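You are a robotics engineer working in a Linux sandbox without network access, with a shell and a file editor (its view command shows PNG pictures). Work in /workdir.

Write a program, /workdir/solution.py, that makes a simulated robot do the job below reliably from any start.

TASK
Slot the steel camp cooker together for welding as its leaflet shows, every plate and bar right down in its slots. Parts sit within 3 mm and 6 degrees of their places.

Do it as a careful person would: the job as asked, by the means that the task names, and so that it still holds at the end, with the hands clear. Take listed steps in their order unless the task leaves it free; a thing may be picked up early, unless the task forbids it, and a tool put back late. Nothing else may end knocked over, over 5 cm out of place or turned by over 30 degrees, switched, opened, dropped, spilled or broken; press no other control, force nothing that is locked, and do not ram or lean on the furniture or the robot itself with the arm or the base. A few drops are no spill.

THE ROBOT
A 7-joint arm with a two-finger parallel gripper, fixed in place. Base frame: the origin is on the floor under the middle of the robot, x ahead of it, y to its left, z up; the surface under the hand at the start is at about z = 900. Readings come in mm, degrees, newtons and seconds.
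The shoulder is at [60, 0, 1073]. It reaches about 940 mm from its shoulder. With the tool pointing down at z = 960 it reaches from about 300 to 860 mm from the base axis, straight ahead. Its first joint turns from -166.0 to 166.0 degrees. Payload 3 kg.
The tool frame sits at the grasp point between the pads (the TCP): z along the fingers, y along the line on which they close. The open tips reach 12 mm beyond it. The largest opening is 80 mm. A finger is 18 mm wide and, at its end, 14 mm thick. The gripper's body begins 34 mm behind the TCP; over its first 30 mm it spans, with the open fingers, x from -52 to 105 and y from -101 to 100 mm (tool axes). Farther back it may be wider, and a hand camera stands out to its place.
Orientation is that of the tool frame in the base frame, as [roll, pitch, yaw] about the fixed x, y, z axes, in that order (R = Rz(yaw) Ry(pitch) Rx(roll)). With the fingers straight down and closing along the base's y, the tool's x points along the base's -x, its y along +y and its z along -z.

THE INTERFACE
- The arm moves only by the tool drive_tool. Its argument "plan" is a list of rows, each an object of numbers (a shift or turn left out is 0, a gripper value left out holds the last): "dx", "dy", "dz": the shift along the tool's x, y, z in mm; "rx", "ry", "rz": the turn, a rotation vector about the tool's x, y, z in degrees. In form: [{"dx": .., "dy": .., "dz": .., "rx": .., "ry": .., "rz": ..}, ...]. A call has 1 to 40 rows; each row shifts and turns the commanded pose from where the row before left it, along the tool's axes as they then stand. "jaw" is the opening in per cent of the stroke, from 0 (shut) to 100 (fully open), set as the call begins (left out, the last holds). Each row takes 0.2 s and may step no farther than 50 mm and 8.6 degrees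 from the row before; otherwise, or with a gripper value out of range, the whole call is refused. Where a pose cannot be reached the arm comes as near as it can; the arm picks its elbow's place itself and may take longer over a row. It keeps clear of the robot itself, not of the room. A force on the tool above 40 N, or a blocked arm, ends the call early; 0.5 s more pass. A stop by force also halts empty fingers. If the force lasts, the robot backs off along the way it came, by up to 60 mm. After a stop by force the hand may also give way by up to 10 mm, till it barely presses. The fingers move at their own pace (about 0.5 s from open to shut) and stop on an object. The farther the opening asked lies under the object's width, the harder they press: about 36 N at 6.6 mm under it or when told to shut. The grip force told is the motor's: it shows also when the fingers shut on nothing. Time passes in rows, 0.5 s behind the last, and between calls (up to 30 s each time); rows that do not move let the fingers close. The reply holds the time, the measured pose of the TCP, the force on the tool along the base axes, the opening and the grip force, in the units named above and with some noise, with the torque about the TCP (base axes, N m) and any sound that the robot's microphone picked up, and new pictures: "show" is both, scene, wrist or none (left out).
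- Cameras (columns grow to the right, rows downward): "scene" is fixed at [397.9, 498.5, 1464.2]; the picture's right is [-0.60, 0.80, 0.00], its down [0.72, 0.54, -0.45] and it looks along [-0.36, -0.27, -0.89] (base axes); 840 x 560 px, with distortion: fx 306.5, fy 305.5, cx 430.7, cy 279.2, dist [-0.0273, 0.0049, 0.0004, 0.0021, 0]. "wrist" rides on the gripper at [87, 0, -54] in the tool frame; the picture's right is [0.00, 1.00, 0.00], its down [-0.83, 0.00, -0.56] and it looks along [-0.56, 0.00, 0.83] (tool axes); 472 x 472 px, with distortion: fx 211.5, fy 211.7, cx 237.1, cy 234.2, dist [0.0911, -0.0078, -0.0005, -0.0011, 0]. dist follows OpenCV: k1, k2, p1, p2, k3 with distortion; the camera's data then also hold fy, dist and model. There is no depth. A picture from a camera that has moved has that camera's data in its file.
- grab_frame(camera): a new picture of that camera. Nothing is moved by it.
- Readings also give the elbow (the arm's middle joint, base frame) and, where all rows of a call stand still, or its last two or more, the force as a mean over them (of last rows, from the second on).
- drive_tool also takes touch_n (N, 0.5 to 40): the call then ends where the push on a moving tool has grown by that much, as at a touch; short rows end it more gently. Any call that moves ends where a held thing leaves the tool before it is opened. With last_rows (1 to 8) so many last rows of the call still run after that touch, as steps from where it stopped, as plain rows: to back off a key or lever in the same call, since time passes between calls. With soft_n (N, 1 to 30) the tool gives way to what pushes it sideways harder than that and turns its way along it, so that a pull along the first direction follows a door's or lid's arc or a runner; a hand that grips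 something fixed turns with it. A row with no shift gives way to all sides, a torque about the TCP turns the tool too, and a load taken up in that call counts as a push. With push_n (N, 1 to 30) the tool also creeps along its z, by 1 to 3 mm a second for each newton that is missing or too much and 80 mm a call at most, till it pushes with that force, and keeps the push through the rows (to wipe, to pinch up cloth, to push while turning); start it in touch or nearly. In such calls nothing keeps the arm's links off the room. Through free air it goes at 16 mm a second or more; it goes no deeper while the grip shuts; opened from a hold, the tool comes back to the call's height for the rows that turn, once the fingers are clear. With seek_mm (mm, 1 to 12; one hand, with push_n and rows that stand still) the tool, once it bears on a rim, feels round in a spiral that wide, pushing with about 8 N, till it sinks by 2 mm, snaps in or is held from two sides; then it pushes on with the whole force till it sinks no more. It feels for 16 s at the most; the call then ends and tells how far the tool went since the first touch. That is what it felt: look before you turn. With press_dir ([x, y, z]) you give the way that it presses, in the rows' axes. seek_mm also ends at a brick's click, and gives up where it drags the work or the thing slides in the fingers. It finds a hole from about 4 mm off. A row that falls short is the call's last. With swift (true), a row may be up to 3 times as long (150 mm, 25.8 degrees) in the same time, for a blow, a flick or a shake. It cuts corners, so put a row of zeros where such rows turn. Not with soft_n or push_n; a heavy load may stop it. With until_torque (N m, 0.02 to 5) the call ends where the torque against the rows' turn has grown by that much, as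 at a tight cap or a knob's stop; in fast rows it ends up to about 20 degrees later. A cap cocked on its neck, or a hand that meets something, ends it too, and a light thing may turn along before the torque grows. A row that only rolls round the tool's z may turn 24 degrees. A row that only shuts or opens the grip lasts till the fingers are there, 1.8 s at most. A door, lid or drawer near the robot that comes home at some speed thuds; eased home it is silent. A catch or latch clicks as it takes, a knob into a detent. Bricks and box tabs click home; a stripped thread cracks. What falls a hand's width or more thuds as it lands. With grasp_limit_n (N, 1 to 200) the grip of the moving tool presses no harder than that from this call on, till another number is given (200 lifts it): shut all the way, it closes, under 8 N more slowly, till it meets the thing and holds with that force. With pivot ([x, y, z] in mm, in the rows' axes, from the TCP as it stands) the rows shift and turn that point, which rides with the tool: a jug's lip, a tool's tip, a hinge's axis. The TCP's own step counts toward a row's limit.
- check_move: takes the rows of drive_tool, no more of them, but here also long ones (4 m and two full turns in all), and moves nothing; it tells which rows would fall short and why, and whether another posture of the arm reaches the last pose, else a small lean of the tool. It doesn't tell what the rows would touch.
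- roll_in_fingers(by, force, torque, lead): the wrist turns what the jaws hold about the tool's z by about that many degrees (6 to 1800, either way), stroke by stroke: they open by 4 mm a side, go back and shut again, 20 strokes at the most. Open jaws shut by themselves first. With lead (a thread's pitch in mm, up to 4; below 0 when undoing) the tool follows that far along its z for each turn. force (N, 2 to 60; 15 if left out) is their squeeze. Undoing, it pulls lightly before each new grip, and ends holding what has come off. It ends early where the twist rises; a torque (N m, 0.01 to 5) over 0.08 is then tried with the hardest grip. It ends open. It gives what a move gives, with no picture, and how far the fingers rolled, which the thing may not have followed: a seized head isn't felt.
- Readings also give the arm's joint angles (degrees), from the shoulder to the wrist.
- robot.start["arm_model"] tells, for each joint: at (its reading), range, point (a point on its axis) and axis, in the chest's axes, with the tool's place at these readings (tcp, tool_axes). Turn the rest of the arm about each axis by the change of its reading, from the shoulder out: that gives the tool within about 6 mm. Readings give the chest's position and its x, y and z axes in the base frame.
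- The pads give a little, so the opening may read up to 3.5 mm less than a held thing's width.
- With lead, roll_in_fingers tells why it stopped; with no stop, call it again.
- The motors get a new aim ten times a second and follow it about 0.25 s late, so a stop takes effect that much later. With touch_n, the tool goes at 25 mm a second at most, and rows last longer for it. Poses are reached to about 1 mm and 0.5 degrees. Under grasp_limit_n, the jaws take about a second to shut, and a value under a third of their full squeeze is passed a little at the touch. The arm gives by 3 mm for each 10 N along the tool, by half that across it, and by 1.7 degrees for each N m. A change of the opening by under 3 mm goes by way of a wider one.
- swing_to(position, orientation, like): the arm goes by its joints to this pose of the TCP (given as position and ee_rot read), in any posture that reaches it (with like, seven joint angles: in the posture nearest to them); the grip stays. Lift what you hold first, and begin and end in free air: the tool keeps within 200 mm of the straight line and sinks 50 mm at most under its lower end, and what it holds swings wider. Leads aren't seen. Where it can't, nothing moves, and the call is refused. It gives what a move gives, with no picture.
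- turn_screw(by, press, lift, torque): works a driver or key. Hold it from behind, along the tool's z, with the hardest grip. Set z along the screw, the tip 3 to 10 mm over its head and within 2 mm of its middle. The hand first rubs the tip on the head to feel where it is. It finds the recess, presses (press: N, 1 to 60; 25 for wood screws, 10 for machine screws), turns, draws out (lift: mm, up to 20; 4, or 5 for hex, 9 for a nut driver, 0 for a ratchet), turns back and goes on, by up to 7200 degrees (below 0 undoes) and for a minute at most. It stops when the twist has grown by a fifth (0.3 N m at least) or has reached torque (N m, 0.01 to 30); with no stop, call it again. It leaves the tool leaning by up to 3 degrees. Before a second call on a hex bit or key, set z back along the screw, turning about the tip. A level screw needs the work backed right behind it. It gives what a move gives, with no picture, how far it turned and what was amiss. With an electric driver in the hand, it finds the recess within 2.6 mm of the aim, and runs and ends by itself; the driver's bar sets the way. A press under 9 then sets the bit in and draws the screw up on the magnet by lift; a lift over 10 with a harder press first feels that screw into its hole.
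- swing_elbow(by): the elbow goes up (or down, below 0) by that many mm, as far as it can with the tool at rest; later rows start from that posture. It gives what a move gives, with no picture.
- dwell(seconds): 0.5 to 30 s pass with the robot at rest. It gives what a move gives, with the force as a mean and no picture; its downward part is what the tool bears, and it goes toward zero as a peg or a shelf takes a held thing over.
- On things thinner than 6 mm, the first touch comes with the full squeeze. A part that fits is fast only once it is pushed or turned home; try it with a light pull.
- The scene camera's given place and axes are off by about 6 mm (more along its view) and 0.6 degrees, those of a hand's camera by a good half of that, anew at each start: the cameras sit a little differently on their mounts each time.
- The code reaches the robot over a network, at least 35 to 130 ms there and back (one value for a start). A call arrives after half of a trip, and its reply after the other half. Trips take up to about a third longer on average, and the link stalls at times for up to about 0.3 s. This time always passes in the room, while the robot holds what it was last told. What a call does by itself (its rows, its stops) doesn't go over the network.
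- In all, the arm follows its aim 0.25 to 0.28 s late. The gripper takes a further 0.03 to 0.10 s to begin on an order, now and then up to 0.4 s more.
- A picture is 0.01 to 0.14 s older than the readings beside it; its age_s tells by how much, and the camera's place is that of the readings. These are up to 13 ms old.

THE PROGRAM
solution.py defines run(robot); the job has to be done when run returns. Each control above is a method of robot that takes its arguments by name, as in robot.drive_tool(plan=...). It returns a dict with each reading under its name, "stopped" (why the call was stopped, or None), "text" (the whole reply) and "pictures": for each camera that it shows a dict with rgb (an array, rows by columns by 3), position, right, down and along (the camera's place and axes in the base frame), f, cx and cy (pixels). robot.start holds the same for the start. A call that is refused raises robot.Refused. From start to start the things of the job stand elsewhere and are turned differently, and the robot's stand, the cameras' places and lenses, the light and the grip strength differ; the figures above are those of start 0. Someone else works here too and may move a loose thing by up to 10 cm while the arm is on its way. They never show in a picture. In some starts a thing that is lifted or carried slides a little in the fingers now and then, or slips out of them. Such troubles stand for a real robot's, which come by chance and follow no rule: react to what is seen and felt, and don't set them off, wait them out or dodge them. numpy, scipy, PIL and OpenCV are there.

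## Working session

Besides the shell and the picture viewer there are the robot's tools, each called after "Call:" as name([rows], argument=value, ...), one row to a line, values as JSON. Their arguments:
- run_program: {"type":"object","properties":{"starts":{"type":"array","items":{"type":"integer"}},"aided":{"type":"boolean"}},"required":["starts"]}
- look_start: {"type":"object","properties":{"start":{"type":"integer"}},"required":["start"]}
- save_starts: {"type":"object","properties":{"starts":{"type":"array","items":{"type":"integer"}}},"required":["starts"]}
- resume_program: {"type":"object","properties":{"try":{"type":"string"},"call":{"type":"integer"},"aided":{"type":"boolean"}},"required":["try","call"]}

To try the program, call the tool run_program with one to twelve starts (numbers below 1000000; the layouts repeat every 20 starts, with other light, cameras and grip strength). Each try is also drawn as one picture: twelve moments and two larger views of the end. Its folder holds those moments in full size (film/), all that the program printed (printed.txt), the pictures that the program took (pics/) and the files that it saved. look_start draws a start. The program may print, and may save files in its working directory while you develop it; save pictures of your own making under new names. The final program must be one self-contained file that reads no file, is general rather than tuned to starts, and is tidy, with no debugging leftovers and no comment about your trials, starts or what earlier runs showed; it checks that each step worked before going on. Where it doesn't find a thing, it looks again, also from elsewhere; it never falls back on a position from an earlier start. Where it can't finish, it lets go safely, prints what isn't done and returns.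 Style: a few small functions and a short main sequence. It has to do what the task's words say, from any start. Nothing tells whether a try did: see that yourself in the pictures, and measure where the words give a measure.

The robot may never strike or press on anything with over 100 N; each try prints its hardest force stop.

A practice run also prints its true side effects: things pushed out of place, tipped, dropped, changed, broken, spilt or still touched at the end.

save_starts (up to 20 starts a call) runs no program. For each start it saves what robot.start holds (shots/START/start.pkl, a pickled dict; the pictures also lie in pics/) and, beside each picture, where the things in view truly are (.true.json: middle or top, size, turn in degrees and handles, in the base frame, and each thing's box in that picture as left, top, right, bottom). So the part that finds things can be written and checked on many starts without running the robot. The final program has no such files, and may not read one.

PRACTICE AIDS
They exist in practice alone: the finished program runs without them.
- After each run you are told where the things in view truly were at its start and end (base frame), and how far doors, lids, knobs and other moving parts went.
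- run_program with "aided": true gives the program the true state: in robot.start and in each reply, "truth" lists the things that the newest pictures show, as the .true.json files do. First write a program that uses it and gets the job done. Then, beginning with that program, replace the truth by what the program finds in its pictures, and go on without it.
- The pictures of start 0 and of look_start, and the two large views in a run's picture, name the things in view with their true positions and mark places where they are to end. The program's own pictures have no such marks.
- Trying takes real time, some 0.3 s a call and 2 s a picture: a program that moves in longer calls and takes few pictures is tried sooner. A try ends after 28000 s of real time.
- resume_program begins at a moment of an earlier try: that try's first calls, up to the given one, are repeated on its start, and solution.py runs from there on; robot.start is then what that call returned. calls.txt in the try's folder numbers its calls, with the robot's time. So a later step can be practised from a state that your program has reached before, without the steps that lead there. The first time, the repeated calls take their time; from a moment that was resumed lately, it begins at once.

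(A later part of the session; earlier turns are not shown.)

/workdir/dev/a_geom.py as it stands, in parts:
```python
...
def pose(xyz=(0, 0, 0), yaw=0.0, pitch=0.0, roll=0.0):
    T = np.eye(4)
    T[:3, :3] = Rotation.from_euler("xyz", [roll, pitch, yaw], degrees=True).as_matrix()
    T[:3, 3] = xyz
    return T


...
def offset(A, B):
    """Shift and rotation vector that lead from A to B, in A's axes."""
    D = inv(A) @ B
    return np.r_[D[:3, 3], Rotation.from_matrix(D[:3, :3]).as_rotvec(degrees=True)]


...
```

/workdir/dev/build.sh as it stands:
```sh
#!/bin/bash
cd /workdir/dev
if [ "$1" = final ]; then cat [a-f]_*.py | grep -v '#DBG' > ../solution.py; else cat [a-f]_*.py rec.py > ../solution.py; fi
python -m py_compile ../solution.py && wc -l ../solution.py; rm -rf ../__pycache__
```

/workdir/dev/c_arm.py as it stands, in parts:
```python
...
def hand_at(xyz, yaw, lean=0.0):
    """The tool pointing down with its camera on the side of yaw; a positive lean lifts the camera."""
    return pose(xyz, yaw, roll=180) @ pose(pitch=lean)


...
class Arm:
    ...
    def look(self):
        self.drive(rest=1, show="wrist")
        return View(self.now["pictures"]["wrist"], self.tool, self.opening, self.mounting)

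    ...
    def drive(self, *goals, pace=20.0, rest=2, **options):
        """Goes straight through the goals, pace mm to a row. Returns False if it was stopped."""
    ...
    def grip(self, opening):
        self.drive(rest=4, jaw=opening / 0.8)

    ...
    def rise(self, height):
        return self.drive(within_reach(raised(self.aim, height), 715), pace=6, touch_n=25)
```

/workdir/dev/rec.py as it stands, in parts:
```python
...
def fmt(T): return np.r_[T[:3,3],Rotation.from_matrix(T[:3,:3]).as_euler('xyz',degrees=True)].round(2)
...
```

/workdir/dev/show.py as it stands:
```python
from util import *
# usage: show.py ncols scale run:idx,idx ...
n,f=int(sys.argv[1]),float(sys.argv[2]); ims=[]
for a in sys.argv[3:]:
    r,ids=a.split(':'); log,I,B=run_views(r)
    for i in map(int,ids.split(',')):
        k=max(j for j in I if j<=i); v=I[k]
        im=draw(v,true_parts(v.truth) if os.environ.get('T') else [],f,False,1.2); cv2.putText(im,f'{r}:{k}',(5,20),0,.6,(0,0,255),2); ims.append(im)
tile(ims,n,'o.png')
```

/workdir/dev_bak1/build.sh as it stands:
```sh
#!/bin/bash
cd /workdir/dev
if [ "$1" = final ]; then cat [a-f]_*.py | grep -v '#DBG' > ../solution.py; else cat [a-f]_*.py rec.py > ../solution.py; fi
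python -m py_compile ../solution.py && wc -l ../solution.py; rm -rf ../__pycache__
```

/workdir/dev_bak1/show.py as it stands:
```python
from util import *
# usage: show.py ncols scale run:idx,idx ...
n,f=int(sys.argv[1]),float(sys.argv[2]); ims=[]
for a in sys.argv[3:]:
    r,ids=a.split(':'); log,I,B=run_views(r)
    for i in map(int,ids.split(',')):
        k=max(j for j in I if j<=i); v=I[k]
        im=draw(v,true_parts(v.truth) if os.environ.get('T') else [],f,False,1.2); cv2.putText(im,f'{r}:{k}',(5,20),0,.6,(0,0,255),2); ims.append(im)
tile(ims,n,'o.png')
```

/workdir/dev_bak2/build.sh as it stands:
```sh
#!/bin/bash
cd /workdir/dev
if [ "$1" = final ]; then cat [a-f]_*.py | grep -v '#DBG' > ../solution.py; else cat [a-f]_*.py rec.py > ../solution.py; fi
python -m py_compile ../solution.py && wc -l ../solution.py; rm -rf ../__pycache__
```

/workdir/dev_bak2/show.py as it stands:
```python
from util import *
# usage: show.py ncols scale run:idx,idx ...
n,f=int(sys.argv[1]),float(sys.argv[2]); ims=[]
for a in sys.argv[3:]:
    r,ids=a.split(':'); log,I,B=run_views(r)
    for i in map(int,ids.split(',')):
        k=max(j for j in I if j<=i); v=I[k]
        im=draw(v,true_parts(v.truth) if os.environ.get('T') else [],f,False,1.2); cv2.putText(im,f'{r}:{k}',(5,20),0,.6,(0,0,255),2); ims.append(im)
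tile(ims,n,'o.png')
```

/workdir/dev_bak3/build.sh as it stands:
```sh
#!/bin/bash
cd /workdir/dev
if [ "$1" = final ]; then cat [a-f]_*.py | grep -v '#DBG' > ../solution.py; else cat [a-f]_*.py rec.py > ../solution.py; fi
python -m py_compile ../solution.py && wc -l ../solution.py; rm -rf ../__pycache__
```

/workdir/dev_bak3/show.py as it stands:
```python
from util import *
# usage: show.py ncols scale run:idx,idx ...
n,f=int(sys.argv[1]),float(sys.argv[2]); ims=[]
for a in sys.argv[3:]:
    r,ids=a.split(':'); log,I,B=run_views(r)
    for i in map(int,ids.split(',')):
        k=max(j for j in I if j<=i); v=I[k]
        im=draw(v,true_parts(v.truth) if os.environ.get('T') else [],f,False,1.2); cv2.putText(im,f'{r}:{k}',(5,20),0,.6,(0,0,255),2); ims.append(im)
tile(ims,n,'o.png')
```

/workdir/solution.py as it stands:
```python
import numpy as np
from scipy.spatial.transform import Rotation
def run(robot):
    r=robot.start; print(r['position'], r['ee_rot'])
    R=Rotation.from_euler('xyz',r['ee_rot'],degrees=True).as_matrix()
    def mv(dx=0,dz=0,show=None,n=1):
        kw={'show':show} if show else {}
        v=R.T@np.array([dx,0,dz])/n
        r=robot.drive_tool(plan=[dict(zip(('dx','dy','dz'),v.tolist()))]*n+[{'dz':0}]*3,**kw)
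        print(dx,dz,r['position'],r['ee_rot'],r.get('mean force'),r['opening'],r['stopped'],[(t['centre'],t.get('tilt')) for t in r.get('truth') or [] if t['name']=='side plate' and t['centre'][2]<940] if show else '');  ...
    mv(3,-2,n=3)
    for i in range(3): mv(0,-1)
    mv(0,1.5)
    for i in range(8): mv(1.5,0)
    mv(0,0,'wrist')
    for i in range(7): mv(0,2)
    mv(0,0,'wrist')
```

Call:
resume_program(try="027_start53", call=77, aided=true)

```text
start 53: the program ran to its end; ended at 204 s after 22 calls; force stops 0; side effects: cs side0 is still touched; picture: runs/028_start53/film.png
truly, at the start (base frame, mm): cooker base middle [534.0, -98.0, 913.0], turned -83.0 degrees; fire grate middle [740.0, -58.0, 915.0], turned -111.0 degrees; side plate middle [477.0, 100.0, 960.0], turned -90.0 degrees; side plate middle [537.0, 100.0, 960.0], turned -90.0 degrees; door plate middle [597.0, 100.0, 954.0], turned -90.0 degrees; vent plate middle [657.0, 100.0, 954.0], turned -90.0 degrees; pot bar middle [562.0, -290.0, 919.0], turned -90.0 degrees; pot bar middle [612.0, -290.0, 919.0], turned -90.0 degrees; pot bar middle [662.0, -290.0, 919.0], turned -90.0 degrees
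truly, at the end (base frame, mm): cooker base middle [534.0, -98.0, 913.0], turned -83.0 degrees; fire grate middle [740.0, -58.0, 915.0], turned -111.0 degrees; side plate middle [404.0, 100.0, 907.0], turned -90.0 degrees; side plate middle [537.0, 100.0, 960.0], turned -90.0 degrees; door plate middle [597.0, 100.0, 954.0], turned -90.0 degrees; vent plate middle [657.0, 100.0, 954.0], turned -90.0 degrees; pot bar middle [562.0, -290.0, 919.0], turned -90.0 degrees; pot bar middle [612.0, -290.0, 919.0], turned -90.0 degrees; pot bar middle [662.0, -290.0, 919.0], turned -90.0 degrees
[362.9, 100.7, 917.0] [-174.9, 0.3, -90.3]
3 -2 [367.2, 100.6, 914.4] [-174.9, 0.3, -90.3] [-0.1, -0.23, 0.05] 50.1 None 
0 -1 [366.6, 100.6, 914.2] [-174.8, 0.3, -90.3] [0.74, 0.24, 1.28] 50.2 None 
0 -1 [366.6, 100.6, 914.2] [-174.7, 0.3, -90.3] [-0.55, -0.15, 2.87] 50.3 None 
0 -1 [366.7, 101.3, 913.8] [-174.9, 0.3, -90.4] [-0.86, -1.97, 6.17] 50.3 None 
0 1.5 [366.7, 101.2, 913.9] [-175.0, 0.3, -90.3] [-0.16, -0.74, 3.21] 50.3 None 
1.5 0 [367.4, 101.0, 914.2] [-175.1, 0.3, -90.3] [-1.69, -0.14, 3.61] 50.2 None 
1.5 0 [369.3, 101.2, 913.9] [-175.1, 0.3, -90.3] [-1.62, -0.32, 3.75] 50.2 None 
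1.5 0 [370.8, 101.2, 914.1] [-175.1, 0.3, -90.3] [-1.69, -0.36, 3.73] 50.2 None 
1.5 0 [371.3, 101.2, 914.1] [-175.2, 0.2, -90.2] [-6.31, -0.33, 5.02] 50.9 None 
1.5 0 [371.3, 101.2, 914.1] [-175.2, 0.2, -90.2] [-11.28, -0.32, 5.92] 50.9 None 
1.5 0 [371.8, 101.1, 914.2] [-175.3, 0.1, -90.2] [-13.72, -0.5, 6.93] 51.3 None 
1.5 0 [371.8, 101.1, 914.2] [-175.3, 0.1, -90.2] [-21.33, 0.09, 8.58] 51.3 None 
1.5 0 [372.3, 101.1, 914.2] [-175.5, 0.1, -90.1] [-23.2, -0.17, 9.17] 52.4 None 
0 0 [372.3, 101.2, 914.2] [-175.5, 0.1, -90.1] [-23.07, -0.12, 9.03] 52.4 None [([403.0, 100.0, 902.0], 90)]
0 2 [372.3, 101.2, 914.3] [-175.5, 0.1, -90.1] [-22.95, 0.48, 3.92] 52.4 None 
0 2 [372.3, 101.2, 914.3] [-175.5, 0.0, -90.1] [-21.36, 1.17, -1.69] 52.4 None 
0 2 [372.3, 101.2, 914.3] [-175.5, 0.0, -90.1] [-19.28, 2.05, -7.78] 52.4 None 
0 2 [372.3, 101.2, 914.3] [-175.5, -0.1, -90.1] [-17.41, 3.08, -13.06] 52.4 None 
0 2 [373.3, 100.9, 920.0] [-176.1, 0.0, -90.2] [-19.25, 0.85, -1.98] 52.6 None 
0 2 [373.1, 101.0, 922.1] [-176.0, 0.0, -90.2] [-16.47, 1.34, -1.6] 51.9 None 
0 2 [373.3, 100.9, 924.7] [-176.0, 0.0, -90.2] [-16.21, 1.27, -1.25] 51.9 None 
0 0 [373.3, 100.9, 924.7] [-176.0, 0.0, -90.2] [-16.27, 0.84, -1.3] 51.9 None [([404.0, 100.0, 907.0], 85)]
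```

```bash
cd /workdir/dev; python - <<'EOF'
s=open('../solution.py').read()
s=s[:s.index("    mv(3,-2,n=3)")]+'''    mv(3,-1,n=3)
    mv(4,0,n=3)
    for i in range(4): mv(2,0)
    p=np.array([-105.,1])
    for a in np.radians([3,6,12,18,24,30,40,50,60,70,80,90]):
        q=np.array([-105*np.cos(a)-1.5*np.sin(a),105*np.sin(a)+np.cos(a)]); d=(q-p).round(2); p=q
        mv(*d,n=int(np.hypot(*d)/2)+1,show='wrist')
'''
open('../solution.py','w').write(s)
EOF
```

```text
(no output)
```

Call:
resume_program(try="027_start53", call=77, aided=true)

```text
start 53: the program ran to its end; ended at 214 s after 18 calls; force stops 0; side effects: none; picture: runs/029_start53/film.png
truly, at the start (base frame, mm): cooker base middle [534.0, -98.0, 913.0], turned -83.0 degrees; fire grate middle [740.0, -58.0, 915.0], turned -111.0 degrees; side plate middle [477.0, 100.0, 960.0], turned -90.0 degrees; side plate middle [537.0, 100.0, 960.0], turned -90.0 degrees; door plate middle [597.0, 100.0, 954.0], turned -90.0 degrees; vent plate middle [657.0, 100.0, 954.0], turned -90.0 degrees; pot bar middle [562.0, -290.0, 919.0], turned -90.0 degrees; pot bar middle [612.0, -290.0, 919.0], turned -90.0 degrees; pot bar middle [662.0, -290.0, 919.0], turned -90.0 degrees
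truly, at the end (base frame, mm): cooker base middle [534.0, -98.0, 913.0], turned -83.0 degrees; fire grate middle [740.0, -58.0, 915.0], turned -111.0 degrees; side plate middle [402.0, 100.0, 902.0], turned -90.0 degrees; side plate middle [537.0, 100.0, 960.0], turned -90.0 degrees; door plate middle [597.0, 100.0, 954.0], turned -90.0 degrees; vent plate middle [657.0, 100.0, 954.0], turned -90.0 degrees; pot bar middle [562.0, -290.0, 919.0], turned -90.0 degrees; pot bar middle [612.0, -290.0, 919.0], turned -90.0 degrees; pot bar middle [662.0, -290.0, 919.0], turned -90.0 degrees
[362.9, 100.7, 917.0] [-174.9, 0.3, -90.3]
3 -1 [367.2, 100.7, 915.6] [-174.9, 0.3, -90.3] [-0.14, -0.24, 0.08] 50.1 None 
4 0 [371.2, 100.8, 916.1] [-174.9, 0.3, -90.3] [-0.25, -0.15, -0.25] 50.1 None 
2 0 [371.9, 100.6, 915.7] [-175.2, 0.3, -90.2] [-3.15, 0.14, 0.68] 50.6 None 
2 0 [372.4, 100.4, 915.6] [-175.5, 0.2, -90.2] [-8.48, -0.52, 2.32] 51.0 None 
2 0 [373.0, 100.4, 915.4] [-175.7, 0.2, -90.2] [-12.0, 0.15, 3.12] 51.4 None 
2 0 [373.4, 100.4, 915.3] [-176.0, 0.2, -90.2] [-16.95, 0.78, 5.28] 52.1 None 
0.07 5.49 [373.2, 100.7, 917.6] [-175.8, 0.1, -90.1] [-16.93, -2.65, -2.56] 52.1 None [([403.0, 100.0, 903.0], 89)]
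0.35 5.48 [373.2, 100.6, 924.2] [-175.8, 0.1, -90.1] [-16.59, 0.69, -1.24] 52.1 None [([404.0, 100.0, 906.0], 86)]
1.56 10.84 [374.6, 100.6, 936.0] [-175.9, 0.1, -90.1] [-17.67, 1.2, 0.57] 51.9 None [([404.0, 100.0, 912.0], 79)]
2.69 10.59 [377.1, 100.6, 946.2] [-176.0, 0.1, -90.2] [-19.49, 0.08, 2.69] 52.3 None [([405.0, 100.0, 917.0], 74)]
3.79 10.22 [381.4, 100.6, 958.1] [-176.4, 0.1, -90.1] [-24.07, -0.37, 7.02] 53.0 None [([407.0, 100.0, 923.0], 67)]
4.85 9.75 [386.2, 100.5, 969.4] [-176.2, 0.2, -90.2] [-20.3, -0.17, 8.43] 52.2 None [([410.0, 100.0, 929.0], 61)]
10.28 14.89 [402.7, 100.4, 982.2] [-175.0, 0.3, -90.2] [-0.09, 0.06, -0.18] 50.4 None [([402.0, 100.0, 902.0], 90)]
12.76 12.82 [416.6, 100.1, 995.7] [-175.0, 0.3, -90.2] [-0.2, -0.14, -0.03] 50.4 None [([402.0, 100.0, 902.0], 90)]
14.84 10.36 [430.7, 100.2, 1005.6] [-175.0, 0.3, -90.2] [-0.05, -0.1, 0.02] 50.4 None [([402.0, 100.0, 902.0], 90)]
16.48 7.58 [447.2, 99.7, 1013.4] [-175.0, 0.3, -90.2] [0.21, -0.17, 0.38] 50.4 None [([402.0, 100.0, 902.0], 90)]
17.61 4.57 [465.5, 99.2, 1017.2] [-175.0, 0.3, -90.2] [-0.08, 0.29, 0.29] 50.4 None [([402.0, 100.0, 902.0], 90)]
18.21 1.42 [482.8, 100.4, 1019.2] [-175.0, 0.3, -90.2] [0.02, 0.21, -0.05] 50.4 None [([402.0, 100.0, 902.0], 90)]
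```

```bash
cd /workdir/dev; python - <<'EOF'
s=open('../solution.py').read()
s=s[:s.index("    mv(3,-1,n=3)")]+'''    mv(3,-3,n=3)
    mv(4,0,n=3)
    for i in range(3): mv(1.7,0)
    p=np.array([-107.,-.5])
    for a in np.radians([3,6,12,18,24,30,35,40,50,60,70,80,90]):
        q=np.array([-107*np.cos(a)-1.5*np.sin(a),104*np.sin(a)-.5*np.cos(a)]); d=(q-p).round(2); p=q
        mv(*d,n=int(np.hypot(*d)/2)+1,show='wrist')
'''
open('../solution.py','w').write(s)
EOF
python show.py 4 1 027_start53:60,64,68,72
```

```text
(no output)
```

Call:
resume_program(try="027_start53", call=77, aided=true)

```text
start 53: the program ran to its end; ended at 214 s after 18 calls; force stops 0; side effects: none; picture: runs/030_start53/film.png
truly, at the start (base frame, mm): cooker base middle [534.0, -98.0, 913.0], turned -83.0 degrees; fire grate middle [740.0, -58.0, 915.0], turned -111.0 degrees; side plate middle [477.0, 100.0, 960.0], turned -90.0 degrees; side plate middle [537.0, 100.0, 960.0], turned -90.0 degrees; door plate middle [597.0, 100.0, 954.0], turned -90.0 degrees; vent plate middle [657.0, 100.0, 954.0], turned -90.0 degrees; pot bar middle [562.0, -290.0, 919.0], turned -90.0 degrees; pot bar middle [612.0, -290.0, 919.0], turned -90.0 degrees; pot bar middle [662.0, -290.0, 919.0], turned -90.0 degrees
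truly, at the end (base frame, mm): cooker base middle [534.0, -98.0, 913.0], turned -83.0 degrees; fire grate middle [740.0, -58.0, 915.0], turned -111.0 degrees; side plate middle [401.0, 100.0, 902.0], turned -90.0 degrees; side plate middle [537.0, 100.0, 960.0], turned -90.0 degrees; door plate middle [597.0, 100.0, 954.0], turned -90.0 degrees; vent plate middle [657.0, 100.0, 954.0], turned -90.0 degrees; pot bar middle [562.0, -290.0, 919.0], turned -90.0 degrees; pot bar middle [612.0, -290.0, 919.0], turned -90.0 degrees; pot bar middle [662.0, -290.0, 919.0], turned -90.0 degrees
[362.9, 100.7, 917.0] [-174.9, 0.3, -90.3]
3 -3 [366.8, 100.8, 913.9] [-174.9, 0.3, -90.3] [-0.13, -0.23, 0.06] 50.1 None 
4 0 [370.9, 100.8, 914.3] [-174.9, 0.3, -90.3] [-0.29, -0.13, -0.21] 50.1 None 
1.7 0 [371.2, 100.8, 914.3] [-175.0, 0.3, -90.2] [-3.51, -0.19, 0.82] 50.4 None 
1.7 0 [371.3, 100.9, 914.2] [-175.2, 0.1, -90.1] [-11.34, -0.4, 5.24] 51.2 None 
1.7 0 [371.3, 100.9, 914.2] [-175.2, 0.1, -90.1] [-14.88, -0.83, 5.83] 51.2 None 
0.07 5.44 [372.4, 100.7, 917.5] [-175.4, 0.1, -90.1] [-8.82, 0.47, -3.03] 51.1 None [([403.0, 100.0, 903.0], 89)]
0.36 5.43 [372.7, 101.0, 921.8] [-175.6, 0.0, -90.1] [-10.93, -2.44, -2.07] 51.5 None [([403.0, 100.0, 906.0], 86)]
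1.6 10.76 [373.6, 100.7, 933.4] [-175.6, 0.1, -90.1] [-10.77, 0.71, -0.66] 51.6 None [([404.0, 100.0, 911.0], 80)]
2.75 10.53 [376.2, 100.8, 944.9] [-175.8, 0.1, -90.1] [-14.07, 0.52, 0.9] 51.6 None [([405.0, 100.0, 917.0], 74)]
3.87 10.18 [379.5, 100.7, 955.2] [-175.9, 0.1, -90.1] [-15.24, -0.27, 3.01] 51.7 None [([407.0, 100.0, 922.0], 69)]
4.94 9.72 [384.6, 101.0, 966.1] [-176.3, 0.1, -90.1] [-21.46, -1.19, 8.37] 52.5 None [([409.0, 100.0, 928.0], 62)]
4.91 7.68 [389.2, 100.6, 974.5] [-176.3, 0.1, -90.1] [-20.24, -1.32, 9.98] 51.9 None [([411.0, 100.0, 932.0], 57)]
5.58 7.22 [400.2, 100.9, 979.2] [-175.1, 0.2, -90.2] [-0.23, -0.08, -0.11] 50.4 None [([401.0, 100.0, 902.0], 90)]
13.0 12.88 [413.7, 99.9, 992.6] [-175.1, 0.2, -90.2] [-0.07, -0.16, 0.03] 50.4 None [([401.0, 100.0, 902.0], 90)]
15.13 10.47 [427.8, 99.9, 1003.1] [-175.1, 0.2, -90.2] [0.31, 0.1, 0.03] 50.4 None [([401.0, 100.0, 902.0], 90)]
16.79 7.74 [444.6, 99.7, 1010.5] [-175.1, 0.2, -90.2] [0.0, -0.08, 0.09] 50.4 None [([401.0, 100.0, 902.0], 90)]
17.95 4.78 [463.1, 99.3, 1014.5] [-175.1, 0.2, -90.2] [0.12, 0.11, 0.04] 50.4 None [([401.0, 100.0, 902.0], 90)]
18.56 1.67 [481.6, 99.9, 1017.1] [-175.1, 0.2, -90.2] [-0.02, 0.04, 0.05] 50.4 None [([401.0, 100.0, 902.0], 90)]
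```

View /workdir/pics/o.png

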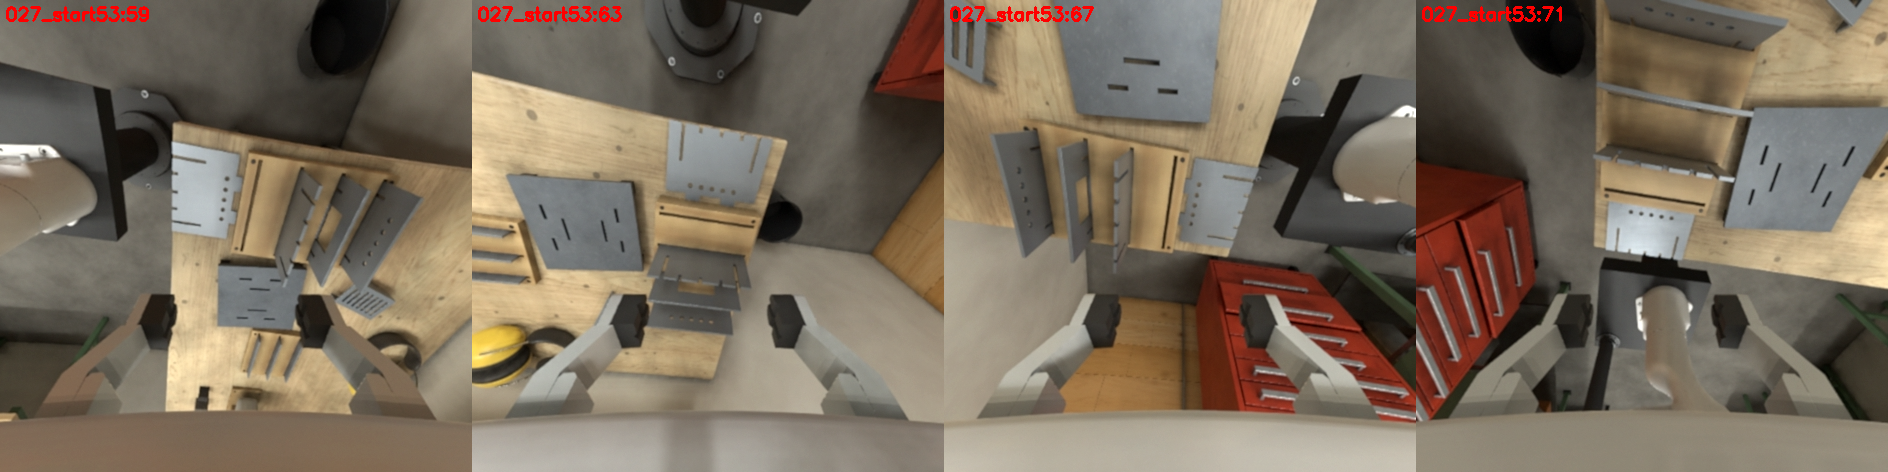

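```bash
cd /workdir/dev; python - <<'EOF'
s=open('../solution.py').read()
s=s[:s.index("    mv(3,-3,n=3)")]+'''    mv(3,-2,n=3)
    mv(4,0,n=3)
    mv(4,0,n=3)
    p=np.array([-108.,.5]); rad=108
    for a in np.radians([6,15,24,30,33,36,39,42,46,50,60,70,80,90]):
        q=np.array([-rad*np.cos(a)-3.5*np.sin(a),rad*np.sin(a)+.5*np.cos(a)]); d=(q-p).round(2); p=q
        r=mv(*d,n=int(np.hypot(*d)/2)+1,show='wrist'); f=r['mean force']
        N=-f[0]*np.cos(a)+f[2]*np.sin(a)
        if N<1: break
        rad+=(N-9)/6
'''
open('../solution.py','w').write(s)
EOF
```

```text
(no output)
```

Call:
resume_program(try="027_start53", call=77, aided=true)

```text
start 53: the program ran to its end; ended at 181 s after 4 calls; force stops 0; side effects: none; picture: runs/031_start53/film.png
truly, at the start (base frame, mm): cooker base middle [534.0, -98.0, 913.0], turned -83.0 degrees; fire grate middle [740.0, -58.0, 915.0], turned -111.0 degrees; side plate middle [477.0, 100.0, 960.0], turned -90.0 degrees; side plate middle [537.0, 100.0, 960.0], turned -90.0 degrees; door plate middle [597.0, 100.0, 954.0], turned -90.0 degrees; vent plate middle [657.0, 100.0, 954.0], turned -90.0 degrees; pot bar middle [562.0, -290.0, 919.0], turned -90.0 degrees; pot bar middle [612.0, -290.0, 919.0], turned -90.0 degrees; pot bar middle [662.0, -290.0, 919.0], turned -90.0 degrees
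truly, at the end (base frame, mm): cooker base middle [534.0, -98.0, 913.0], turned -83.0 degrees; fire grate middle [740.0, -58.0, 915.0], turned -111.0 degrees; side plate middle [403.0, 100.0, 902.0], turned -90.0 degrees; side plate middle [537.0, 100.0, 960.0], turned -90.0 degrees; door plate middle [597.0, 100.0, 954.0], turned -90.0 degrees; vent plate middle [657.0, 100.0, 954.0], turned -90.0 degrees; pot bar middle [562.0, -290.0, 919.0], turned -90.0 degrees; pot bar middle [612.0, -290.0, 919.0], turned -90.0 degrees; pot bar middle [662.0, -290.0, 919.0], turned -90.0 degrees
[362.9, 100.7, 917.0] [-174.9, 0.3, -90.3]
3 -2 [367.2, 100.6, 914.4] [-174.9, 0.3, -90.3] [-0.1, -0.23, 0.05] 50.1 None 
4 0 [371.0, 101.0, 914.9] [-174.9, 0.3, -90.3] [-0.26, -0.14, -0.25] 50.1 None 
4 0 [372.3, 100.7, 914.5] [-175.4, 0.2, -90.2] [-6.43, -0.11, 1.71] 50.9 None 
0.23 11.29 [374.6, 100.6, 926.2] [-175.0, 0.3, -90.2] [-0.52, 0.1, -0.22] 50.1 None [([403.0, 100.0, 902.0], 90)]
```

```bash
cd /workdir/dev; python - <<'EOF'
s=open('../solution.py').read()
s=s.replace("""    mv(4,0,n=3)
    p=np.array([-108.,.5]); rad=108""","""    mv(6.5,0,n=4)
    p=np.array([-105.5,.5]); rad=105.5""").replace("(N-9)/6","(N-(13 if a<.3 else 10))/5")
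open('../solution.py','w').write(s)
EOF
```

```text
(no output)
```

Call:
resume_program(try="027_start53", call=77, aided=true)

```text
start 53: the program ran to its end; ended at 193 s after 9 calls; force stops 0; side effects: none; picture: runs/032_start53/film.png
truly, at the start (base frame, mm): cooker base middle [534.0, -98.0, 913.0], turned -83.0 degrees; fire grate middle [740.0, -58.0, 915.0], turned -111.0 degrees; side plate middle [477.0, 100.0, 960.0], turned -90.0 degrees; side plate middle [537.0, 100.0, 960.0], turned -90.0 degrees; door plate middle [597.0, 100.0, 954.0], turned -90.0 degrees; vent plate middle [657.0, 100.0, 954.0], turned -90.0 degrees; pot bar middle [562.0, -290.0, 919.0], turned -90.0 degrees; pot bar middle [612.0, -290.0, 919.0], turned -90.0 degrees; pot bar middle [662.0, -290.0, 919.0], turned -90.0 degrees
truly, at the end (base frame, mm): cooker base middle [534.0, -98.0, 913.0], turned -83.0 degrees; fire grate middle [740.0, -58.0, 915.0], turned -111.0 degrees; side plate middle [403.0, 100.0, 902.0], turned -90.0 degrees; side plate middle [537.0, 100.0, 960.0], turned -90.0 degrees; door plate middle [597.0, 100.0, 954.0], turned -90.0 degrees; vent plate middle [657.0, 100.0, 954.0], turned -90.0 degrees; pot bar middle [562.0, -290.0, 919.0], turned -90.0 degrees; pot bar middle [612.0, -290.0, 919.0], turned -90.0 degrees; pot bar middle [662.0, -290.0, 919.0], turned -90.0 degrees
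[362.9, 100.7, 917.0] [-174.9, 0.3, -90.3]
3 -2 [367.2, 100.6, 914.4] [-174.9, 0.3, -90.3] [-0.1, -0.23, 0.05] 50.1 None 
4 0 [371.0, 101.0, 914.9] [-174.9, 0.3, -90.3] [-0.26, -0.14, -0.25] 50.1 None 
6.5 0 [372.9, 100.7, 914.3] [-175.8, 0.2, -90.2] [-14.76, 0.73, 4.28] 51.8 None 
0.21 11.03 [372.9, 100.9, 923.6] [-175.5, 0.1, -90.2] [-10.99, 1.01, -1.88] 51.4 None [([404.0, 100.0, 907.0], 85)]
2.91 16.15 [375.3, 100.8, 940.9] [-175.8, 0.1, -90.1] [-16.71, 0.69, 1.0] 52.0 None [([405.0, 100.0, 915.0], 76)]
4.36 15.79 [380.4, 100.8, 958.0] [-175.7, 0.2, -90.2] [-12.98, 0.08, 2.81] 51.6 None [([407.0, 100.0, 924.0], 67)]
4.18 10.14 [384.9, 100.7, 968.0] [-175.8, 0.2, -90.2] [-13.95, -0.05, 4.82] 51.9 None [([409.0, 100.0, 928.0], 61)]
2.0 5.22 [387.7, 100.8, 973.7] [-175.6, 0.2, -90.2] [-9.52, 0.17, 3.57] 51.0 None [([411.0, 100.0, 931.0], 58)]
3.04 4.6 [393.1, 100.7, 976.7] [-175.0, 0.3, -90.2] [0.05, 0.11, -0.13] 50.1 None [([403.0, 100.0, 902.0], 90)]
```

```bash
cd /workdir/dev; ./build.sh >/dev/null; cat >> ../solution.py <<'EOF'
def run(robot):
    arm=Arm(robot); wall=pose((459,100.3,900),90); height=111
    hand=pose((0, 0, 0.7), roll=-5) @ hand_at((0, -25, 12), 180)
    print(offset(wall@pose((0,119,3))@hand,arm.tool))
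    arm.drive(wall@pose((0,115,0))@hand,pace=2)
    for d in [0,6,15,24,33,40,47,54,60,66,72,80,90]:
        a=np.radians(d); pt=(0,(height-6)*np.cos(a)+2.5*np.sin(a),(height-5)*np.sin(a))
        arm.drive(wall@pose(pt,roll=np.clip(d-15,0,35))@hand,pace=2,rest=3,show='wrist'); r=arm.now
        print(d,r['position'],r['ee_rot'],r.get('mean force'),r['opening'],r['stopped'],[(t['centre'],t.get('tilt')) for t in r.get('truth') or [] if t['name']=='side plate' and t['centre'][0]<470])
    arm.rise(30)
EOF
```

```text
(no output)
```

Call:
resume_program(try="027_start53", call=77, aided=true)

```text
start 53: the program crashed; ended at 173 s after 0 calls; force stops 0; side effects: none; picture: runs/033_start53/film.png
truly, at the start (base frame, mm): cooker base middle [534.0, -98.0, 913.0], turned -83.0 degrees; fire grate middle [740.0, -58.0, 915.0], turned -111.0 degrees; side plate middle [477.0, 100.0, 960.0], turned -90.0 degrees; side plate middle [537.0, 100.0, 960.0], turned -90.0 degrees; door plate middle [597.0, 100.0, 954.0], turned -90.0 degrees; vent plate middle [657.0, 100.0, 954.0], turned -90.0 degrees; pot bar middle [562.0, -290.0, 919.0], turned -90.0 degrees; pot bar middle [612.0, -290.0, 919.0], turned -90.0 degrees; pot bar middle [662.0, -290.0, 919.0], turned -90.0 degrees
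truly, at the end (base frame, mm): cooker base middle [534.0, -98.0, 913.0], turned -83.0 degrees; fire grate middle [740.0, -58.0, 915.0], turned -111.0 degrees; side plate middle [403.0, 100.0, 902.0], turned -90.0 degrees; side plate middle [537.0, 100.0, 960.0], turned -90.0 degrees; door plate middle [597.0, 100.0, 954.0], turned -90.0 degrees; vent plate middle [657.0, 100.0, 954.0], turned -90.0 degrees; pot bar middle [562.0, -290.0, 919.0], turned -90.0 degrees; pot bar middle [612.0, -290.0, 919.0], turned -90.0 degrees; pot bar middle [662.0, -290.0, 919.0], turned -90.0 degrees
Traceback (most recent call last):
  File "solution.py", line 1195, in run
    arm=Arm(robot); wall=pose((459,100.3,900),90); height=111
  File "solution.py", line 367, in __init__
    self.aim, self.mounting = self.tool, inv(self.tool) @ camera_of(self.now["pictures"]["wrist"])
                                                                    ~~~~~~~~~~~~~~~~~~~~^^^^^^^^^
KeyError: 'wrist'
```

```bash
cd /workdir/dev; sed -i 's/^    arm=Arm(robot); wall=/    robot.start=robot.drive_tool(plan=[{"dz":0}],show="wrist"); arm=Arm(robot); wall=/' ../solution.py
```

```text
(no output)
```

Call:
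resume_program(try="027_start53", call=77, aided=true)

```text
start 53: the program ran to its end; ended at 205 s after 16 calls; force stops 6, the hardest at 49 N; side effects: cs side1 is still touched; picture: runs/034_start53/film.png
truly, at the start (base frame, mm): cooker base middle [534.0, -98.0, 913.0], turned -83.0 degrees; fire grate middle [740.0, -58.0, 915.0], turned -111.0 degrees; side plate middle [477.0, 100.0, 960.0], turned -90.0 degrees; side plate middle [537.0, 100.0, 960.0], turned -90.0 degrees; door plate middle [597.0, 100.0, 954.0], turned -90.0 degrees; vent plate middle [657.0, 100.0, 954.0], turned -90.0 degrees; pot bar middle [562.0, -290.0, 919.0], turned -90.0 degrees; pot bar middle [612.0, -290.0, 919.0], turned -90.0 degrees; pot bar middle [662.0, -290.0, 919.0], turned -90.0 degrees
truly, at the end (base frame, mm): cooker base middle [534.0, -98.0, 913.0], turned -83.0 degrees; fire grate middle [740.0, -58.0, 915.0], turned -111.0 degrees; side plate middle [400.0, 100.0, 902.0], turned -90.0 degrees; side plate middle [539.0, 100.0, 960.0], turned -90.0 degrees; door plate middle [597.0, 100.0, 954.0], turned -90.0 degrees; vent plate middle [657.0, 100.0, 954.0], turned -90.0 degrees; pot bar middle [562.0, -290.0, 919.0], turned -90.0 degrees; pot bar middle [612.0, -290.0, 919.0], turned -90.0 degrees; pot bar middle [662.0, -290.0, 919.0], turned -90.0 degrees
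[-0.4   1.03  0.75  0.1  -0.27  0.33]
0 [372.9, 100.5, 914.3] [-175.7, -0.1, -89.9] [-19.82, 0.48, 5.19] 51.8 None [([404.0, 100.0, 902.0], 90)]
6 [373.1, 100.7, 923.1] [-176.0, -0.2, -89.9] [-16.57, 0.97, -1.85] 51.8 None [([404.0, 100.0, 906.0], 85)]
15 [375.4, 100.7, 940.1] [-176.1, -0.1, -89.9] [-18.7, 0.14, 1.71] 52.2 None [([405.0, 100.0, 915.0], 76)]
24 [382.3, 100.7, 953.2] [174.9, -0.3, -89.7] [-18.46, 0.34, 4.78] 52.2 None [([407.0, 100.0, 923.0], 67)]
33 [391.6, 101.0, 965.1] [165.7, -0.2, -89.6] [-20.05, -1.55, 9.52] 52.5 None [([411.0, 100.0, 931.0], 58)]
40 [400.2, 100.8, 972.9] [158.8, -0.2, -89.7] [-17.48, -1.81, 11.33] 52.3 None [([415.0, 100.0, 937.0], 50)]
47 [409.4, 100.9, 979.3] [151.7, 0.0, -89.7] [-16.23, -0.82, 14.32] 52.5 None [([419.0, 100.0, 942.0], 43)]
54 [413.5, 100.3, 983.0] [151.4, 0.0, -90.6] [-41.21, -3.67, 12.43] 51.1 stopped in row 8: the force on the tool passed its limit at 44 N (the readings are from after the stop); the commanded pose is now the measured one [([400.0, 100.0, 904.0], 88)]
60 [414.6, 99.5, 983.2] [152.8, 0.0, -91.3] None 51.1 stopped in row 9: the force on the tool passed its limit at 47 N (the readings are from after the stop); the commanded pose is now the measured one [([400.0, 100.0, 902.0], 90)]
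66 [415.3, 101.0, 984.5] [153.6, 0.3, -91.6] None 51.1 stopped in row 8: the force on the tool passed its limit at 44 N (the readings are from after the stop); the commanded pose is now the measured one [([400.0, 100.0, 902.0], 90)]
72 [417.7, 96.1, 986.0] [154.6, 0.9, -91.6] None 51.1 stopped in row 9: the force on the tool passed its limit at 49 N (the readings are from after the stop); the commanded pose is now the measured one [([400.0, 100.0, 902.0], 90)]
80 [418.2, 97.2, 986.0] [154.6, 0.8, -91.8] None 51.1 stopped in row 1: the force on the tool passed its limit at 40 N (the readings are from after the stop); the commanded pose is now the measured one [([400.0, 100.0, 902.0], 90)]
90 [419.3, 97.7, 985.0] [156.3, 1.0, -92.2] None 51.1 stopped in row 9: the force on the tool passed its limit at 48 N (the readings are from after the stop); the commanded pose is now the measured one [([400.0, 100.0, 902.0], 90)]
```

```bash
cd /workdir/dev; ./build.sh >/dev/null; cat >> ../solution.py <<'EOF'
def run(robot):
    robot.start=robot.drive_tool(plan=[{"dz":0}],show="wrist"); arm=Arm(robot); wall=pose((675,100.3,900),-90); height=100
    for lean,z0,comp in [(0,1,5),(0,2,5),(0,0,5),(0,1,8),(6,2,5),(-6,1,5),(-15,1,5),(-25,1,5)]:
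        hand=min([pose(roll=-lean)@hand_at((0,9,12),yaw) for yaw in (90,270)],key=lambda h:norm(offset(wall@h,arm.tool)[3:]))
        arm.drive(wall@pose((0,112,60))@hand,wall@pose((0,112,3))@hand,pace=8)
        arm.drive(wall@pose((0,104,z0))@hand,pace=2)
        hand=hand@inv(arm.tool)@arm.aim
        out=[];path=[]
        for d in [0,6,15,30,45,60,75]:
            a=np.radians(d); pt=(0,(height-comp)*np.cos(a)+2*np.sin(a),(height-comp)*np.sin(a)+z0*np.cos(a))
            arc=[wall@pose((0,(height-comp)*np.cos(b)+2*np.sin(b),(height-comp)*np.sin(b)+z0*np.cos(b)))@hand for b in np.linspace(np.radians(out[-1][0]) if out else 0,a,3)]
            path+=arc
            arm.drive(*arc,pace=2,rest=3); f=arm.load; N=f[0]*np.cos(a)+f[2]*np.sin(a); out.append((d,int(round(N))))
            if N<2: break
        else: arm.drive(*path[::-1],pace=3)
        print(lean,z0,comp,out)
        arm.drive(pose((12,0,5))@arm.aim,pace=4)
EOF
```

```text
(no output)
```

Call:
resume_program(try="025_start53", call=198, aided=true)

```text
start 53: the program ran to its end; ended at 552 s after 41 calls; force stops 1, the hardest at 44 N; side effects: none; picture: runs/035_start53/film.png
truly, at the start (base frame, mm): cooker base middle [534.0, -98.0, 913.0], turned -83.0 degrees; fire grate middle [740.0, -58.0, 915.0], turned -111.0 degrees; side plate middle [477.0, 100.0, 960.0], turned -90.0 degrees; side plate middle [537.0, 100.0, 960.0], turned -90.0 degrees; door plate middle [597.0, 100.0, 954.0], turned -90.0 degrees; vent plate middle [657.0, 100.0, 954.0], turned -90.0 degrees; pot bar middle [562.0, -290.0, 919.0], turned -90.0 degrees; pot bar middle [612.0, -290.0, 919.0], turned -90.0 degrees; pot bar middle [662.0, -290.0, 919.0], turned -90.0 degrees
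truly, at the end (base frame, mm): cooker base middle [534.0, -98.0, 913.0], turned -83.0 degrees; fire grate middle [740.0, -58.0, 915.0], turned -111.0 degrees; side plate middle [540.0, -152.0, 971.0], turned -174.0 degrees; side plate middle [527.0, -43.0, 971.0], turned -173.0 degrees; door plate middle [597.0, 100.0, 954.0], turned -90.0 degrees; vent plate middle [725.0, 101.0, 902.0], turned -90.0 degrees; pot bar middle [562.0, -290.0, 919.0], turned -90.0 degrees; pot bar middle [612.0, -290.0, 919.0], turned -90.0 degrees; pot bar middle [662.0, -290.0, 919.0], turned -90.0 degrees; cooker leaflet middle [944.0, -95.0, 1220.0], turned -90.0 degrees; ear defenders middle [870.0, -250.0, 941.0], turned 0.0 degrees
0 1 5 [(0, 14), (6, 0)]
0 2 5 [(0, 5), (6, 0)]
0 0 5 [(0, 17), (6, 0)]
0 1 8 [(0, 4), (6, 0)]
6 2 5 [(0, 3), (6, 0)]
-6 1 5 [(0, 17), (6, 19), (15, 0)]
-15 1 5 [(0, 13), (6, 0)]
-25 1 5 [(0, 0)]
```

```bash
cd /workdir/dev; ./build.sh >/dev/null; cat >> ../solution.py <<'EOF'
def run(robot):
    robot.start=robot.drive_tool(plan=[{"dz":0}],show="wrist"); arm=Arm(robot); wall=pose((675,100.3,900),-90); height=100
    arm.rise(60); arm.grip(50)
    for lean,z0,comp in [(25,0.5,6),(25,1.5,6),(25,2.5,6),(25,0.5,4),(25,0.5,8),(15,1,6),(35,1.5,6)]:
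        hand=pose((0, 0, 0.7), roll=-5) @ hand_at((0, -25, 12), 180)
        arm.drive(wall@pose((0,112,60))@hand,wall@pose((0,112,3))@hand,pace=8)
        arm.drive(wall@pose((0,104,z0))@hand,pace=2)
        hand=hand@inv(arm.tool)@arm.aim
        out=[];path=[]
        for d in [0,6,15,30,40,50,60,70]:
            a=np.radians(d)
            arc=[wall@pose((0,(height-comp)*np.cos(b)+3.5*np.sin(b),(height-comp)*np.sin(b)+z0*np.cos(b)),pitch=lean*np.clip((b-.1)/.3,0,1))@hand for b in np.linspace(np.radians(out[-1][0]) if out else 0,a,3)]
            path+=arc
            ok=arm.drive(*arc,pace=2,rest=3); f=arm.load; N=f[0]*np.cos(a)+f[2]*np.sin(a); out.append((d,float(round(N,1))))
            if N<(2 if d<55 else 0) or not ok: break
        else:
            arm.look(); print([(t['centre'],t.get('tilt')) for t in arm.now['truth'] if t['name']=='vent plate'], fmt(arm.tool))
            arm.drive(*path[::-1],pace=3)
        print(lean,z0,comp,out,ok)
        arm.drive(pose((12,0,5))@arm.aim,pace=4)
EOF
```

```text
(no output)
```

Call:
resume_program(try="025_start53", call=198, aided=true)

```text
start 53: the program ran to its end; ended at 589 s after 51 calls; force stops 0; side effects: none; picture: runs/036_start53/film.png
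truly, at the start (base frame, mm): cooker base middle [534.0, -98.0, 913.0], turned -83.0 degrees; fire grate middle [740.0, -58.0, 915.0], turned -111.0 degrees; side plate middle [477.0, 100.0, 960.0], turned -90.0 degrees; side plate middle [537.0, 100.0, 960.0], turned -90.0 degrees; door plate middle [597.0, 100.0, 954.0], turned -90.0 degrees; vent plate middle [657.0, 100.0, 954.0], turned -90.0 degrees; pot bar middle [562.0, -290.0, 919.0], turned -90.0 degrees; pot bar middle [612.0, -290.0, 919.0], turned -90.0 degrees; pot bar middle [662.0, -290.0, 919.0], turned -90.0 degrees
truly, at the end (base frame, mm): cooker base middle [534.0, -98.0, 913.0], turned -83.0 degrees; fire grate middle [740.0, -58.0, 915.0], turned -111.0 degrees; side plate middle [540.0, -152.0, 971.0], turned -174.0 degrees; side plate middle [527.0, -43.0, 971.0], turned -173.0 degrees; door plate middle [597.0, 100.0, 954.0], turned -90.0 degrees; vent plate middle [725.0, 100.0, 902.0], turned -90.0 degrees; pot bar middle [562.0, -290.0, 919.0], turned -90.0 degrees; pot bar middle [612.0, -290.0, 919.0], turned -90.0 degrees; pot bar middle [662.0, -290.0, 919.0], turned -90.0 degrees; cooker leaflet middle [944.0, -95.0, 1220.0], turned -90.0 degrees; ear defenders middle [870.0, -250.0, 941.0], turned 0.0 degrees
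25 0.5 6 [(0, 16.3), (6, 13.6), (15, 14.1), (30, -0.4)] True
25 1.5 6 [(0, 16.4), (6, 15.7), (15, 0.2)] True
25 2.5 6 [(0, 1.8)] True
25 0.5 4 [(0, 9.7), (6, 11.5), (15, 13.1), (30, 14.2), (40, 13.6), (50, -0.1)] True
25 0.5 8 [(0, 23.3), (6, 21.0), (15, 19.9), (30, 19.5), (40, 0.0)] True
15 1 6 [(0, 16.0), (6, 16.9), (15, 13.8), (30, 14.8), (40, -0.1)] True
35 1.5 6 [(0, 20.0), (6, 15.9), (15, 0.2)] True
```

```bash
cd /workdir; cp -r dev dev_bak4; cd dev; for f in a_geom b_vis c_arm d_find e_job; do diff ../dev_bak3/$f.py $f.py | grep -v '^>' | grep -v '^---'; done
```

```text
72c72
<         self.half, self.frame = thickness / 2, frame
148a149,153
150d154
< BAR_OUTLINE = outline(144, 30, bottom=[slot(x, -30, 9) for x in (-55, 55)])
159,161c163,167
< BAR = Shape(Slab([BAR_OUTLINE], 4), top=34, rim=16)
< FLAT_BAR = Shape(lying([np.add(BAR_OUTLINE, (0, 15))], 4), top=4)
< PLATES, BARS = (SIDE, VENT, DOOR), (BAR, FLAT_BAR)
105c105
<         except self.robot.Refused as refusal:
107c107
<                 raise Trouble(f"the arm cannot get there: {refusal}")
6c6
< GOOD_FIT, FAIR_FIT = 0.58, 0.48
64a65,76
66,67c78,79
<     """Poses in which a part may have come to rest: as laid out, on the bench, on the bars' rack or against it."""
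<     for floor in {round(shape.top - shape.height), BENCH_Z, BAR_RACK.top}:
69c81
<             if floor != (BENCH_Z if is_over(place, rack) else BAR_RACK.top):
71,74c83,102
<     if shape is FLAT_BAR:
<         for side, slope in itertools.product((0, 180), (34, 45, 60, 75)):
<             down = BAR_RACK.height / np.sin(np.radians(slope)) - shape.width / 2
<             yield rack.at @ pose(yaw=side) @ pose((0, BAR_RACK.width / 2, 0), roll=-slope) @ pose((0, down, 4))
86c114
<                for other in others if other.shape not in (BASE, BAR_RACK))
91c119
<     half, aside = part.shape.length / 2 - 4, max(0, part.shape.width / 2 - 4)
105c133
<                 search(views, part, others, (24, 1.5, 0, 0, 0, 0), 1.5)
109c137
<     note('  stray', [(round(a, 2), p.shape is FLAT_BAR, fmt(p.at).round().tolist()) for a, p in sorted(found[1:], key=lambda c: -c[0])[:7:2]])  #DBG
114,122c142,145
<     """The part, standing or leaning where it was let go or right under that; None if it isn't there."""
<     shape, found = part.shape, [(GOOD_FIT, None)]
<     foot = upright(part.at @ pose((0, 0, -shape.height)))
<     guesses = [raised(foot, -drop) for drop in (0, 15, 30)]
<     if shape in PLATES:
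<         guesses += [foot @ pose((0, 0, shape.rim - shape.sunk - foot[2, 3]), pitch=pitch) for pitch in (0, -9, 9)]
<         guesses += [foot @ pose((0, 0, shape.rim - foot[2, 3]), roll=roll) for roll in range(-44, 45, 4)]
<     for guess in guesses:
<         seen = Part(shape, guess @ pose((0, 0, shape.height)))
126c149
<         if not is_among(seen, others):
127a151,152
7c7
< GRIP_DEPTH = {GRATE: 9, SIDE: 24, VENT: 24, DOOR: 24, BAR: -0.5, FLAT_BAR: -9}
10c10
< def awkwardness(T, obstacles):
12,13c12,13
<     local = apply(inv(T), obstacles)
<     hits = sum(((local > low) & (local < high)).all(1).sum() for low, high in HAND_BOXES)
24,26c24,27
<     shifts = (0, -12, 12, -24, 24) if part.shape in (GRATE, FLAT_BAR) else (0,)
<     leans = (0,) if part.shape is FLAT_BAR else (0, 7, -7, 14, -14, 20, -20)
<     for shift, yaw, lean, place in itertools.product(shifts, (0, 180), leans, places):
30c31
<         cost = awkwardness(part.at @ grip, obstacles) + awkwardness(place @ grip, obstacles)
195c196
< # ---------------------------------------------------------------- a bar that has fallen over
197,201c198,202
< def fingertips_on(arm, spot, drop):
<     """Sets the shut fingers down on what lies at most drop under the tool pose spot."""
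<     arm.grip(0)
<     arm.travel(raised(spot, BENCH_Z + 150 - spot[2, 3]))
<     if not (arm.steer(spot, pace=3.5, touch_n=5) and arm.touch(raised(spot, -drop))):
204a206,215
206c217
<     """If the bar leans or lies too near to something, pulls it away under the fingertips. Returns whether it did."""
210,229c221,245
<     if len(near) == 0:
<         return False
<     away = -np.sign(near.sum())
<     fingertips_on(arm, level @ pose((0, away * max(0, 17 - abs(near).min()), 22)) @ grip, 35)
<     pressed = raised(arm.aim, -2.5)
<     pulled = pose(35 * away * level[:3, 1] - (0, 0, 25 * slope)) @ pressed
<     arm.drive(pressed, pulled, pace=2, touch_n=20)
<     note(' dragged', arm.load)  #DBG
<     return True
< 
< 
< def tip_up(arm, wall, grip):
<     """Rolls a bar that lies before the wall (at y > 0 in its frame) up onto its edge, against the wall."""
<     fingertips_on(arm, wall @ pose((0, 85, 12)) @ grip, 16)
<     arm.drive(raised(arm.aim, 0.8))
<     if not arm.touch(pose(-47 * wall[:3, 1]) @ arm.tool) or offset(wall, arm.tool)[1] > 50:
<         raise Trouble("it could not be pushed up to the rack")
<     note(' pushed', offset(wall, arm.tool))  #DBG
<     arc = [(0, 28.5 * np.cos(a) + 2 * np.sin(a) - 30, 27.5 * np.sin(a)) for a in np.radians(np.arange(0, 91, 10))]
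<     arm.drive(*[pose(wall[:3, :3] @ shift) @ arm.aim for shift in arc], pace=1.5, touch_n=25)
250c266
<         self.base = self.rack = self.wood = self.seat = None
256,258c272,275
<         middle_bar = [part for part in self.loose if part.shape is BAR][1].at
<         self.rack = Part(BAR_RACK, facing_robot(raised(upright(middle_bar), BAR_RACK.top - middle_bar[2, 3]), (0, 1, 0)))
<         self.wood = tint(views, self.rack)
262c279
<         return [other for other in [self.base, self.rack, *self.loose, *self.mounted] if other is not part]
275,277c292,294
<     def find_again(self, views, part):
<         others, shapes, seen = self.others(part), BARS if part.shape in BARS else [part.shape], None
<         if shapes is not BARS or is_over(part.at, self.base):
279c296
<         seen = seen or find_stray(views, shapes, part.at[:3, 3], others, self.rack, self.wood)
283c300
<         note(' found', part.shape is FLAT_BAR, fmt(part.at))  #DBG
285,287c302,321
<     def stand_up(self, bar):
<         """Lays a fallen bar before the rack, with its slots toward it, and tips it up."""
<         wall = self.rack.at @ pose((0, BAR_RACK.width / 2, -BAR_RACK.height))
300,302c334
<         tip_up(self.arm, wall, pose(yaw=180) @ pose((-grip[0, 3], 0, 0)) @ grip)
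<         self.arm.rise(30)
<         bar.shape, bar.at = BAR, wall @ pose((0, BAR.width / 2, BAR.height))
306,308c338,341
<         _, y, z = offset(self.rack.at, bar.at)[:3]
<         if z < 25 and is_over(bar.at, self.rack, 25):
<             taken = np.array([200] + [offset(self.rack.at, other.at)[1] for other in self.loose if other is not bar])
310c343
<             self.hand.set_down(pose(self.rack.at[:3, :3] @ (0, free - y, BAR.height - z)) @ bar.at)
322c355
<         lean = roll_of(part.at)
391c424,426
<                 self.find_again(views, part)
393,395c428
<                 if any(other.shape is BAR and not other.failures for other in self.loose):
<                     raise Trouble("it has fallen over and is left till the standing bars are out of the way")
<                 self.stand_up(part)
405,406c438,439
<         alike = [part for part in self.loose if part.shape in (step.shape, FLAT_BAR)]
<         for _ in range(8):
```

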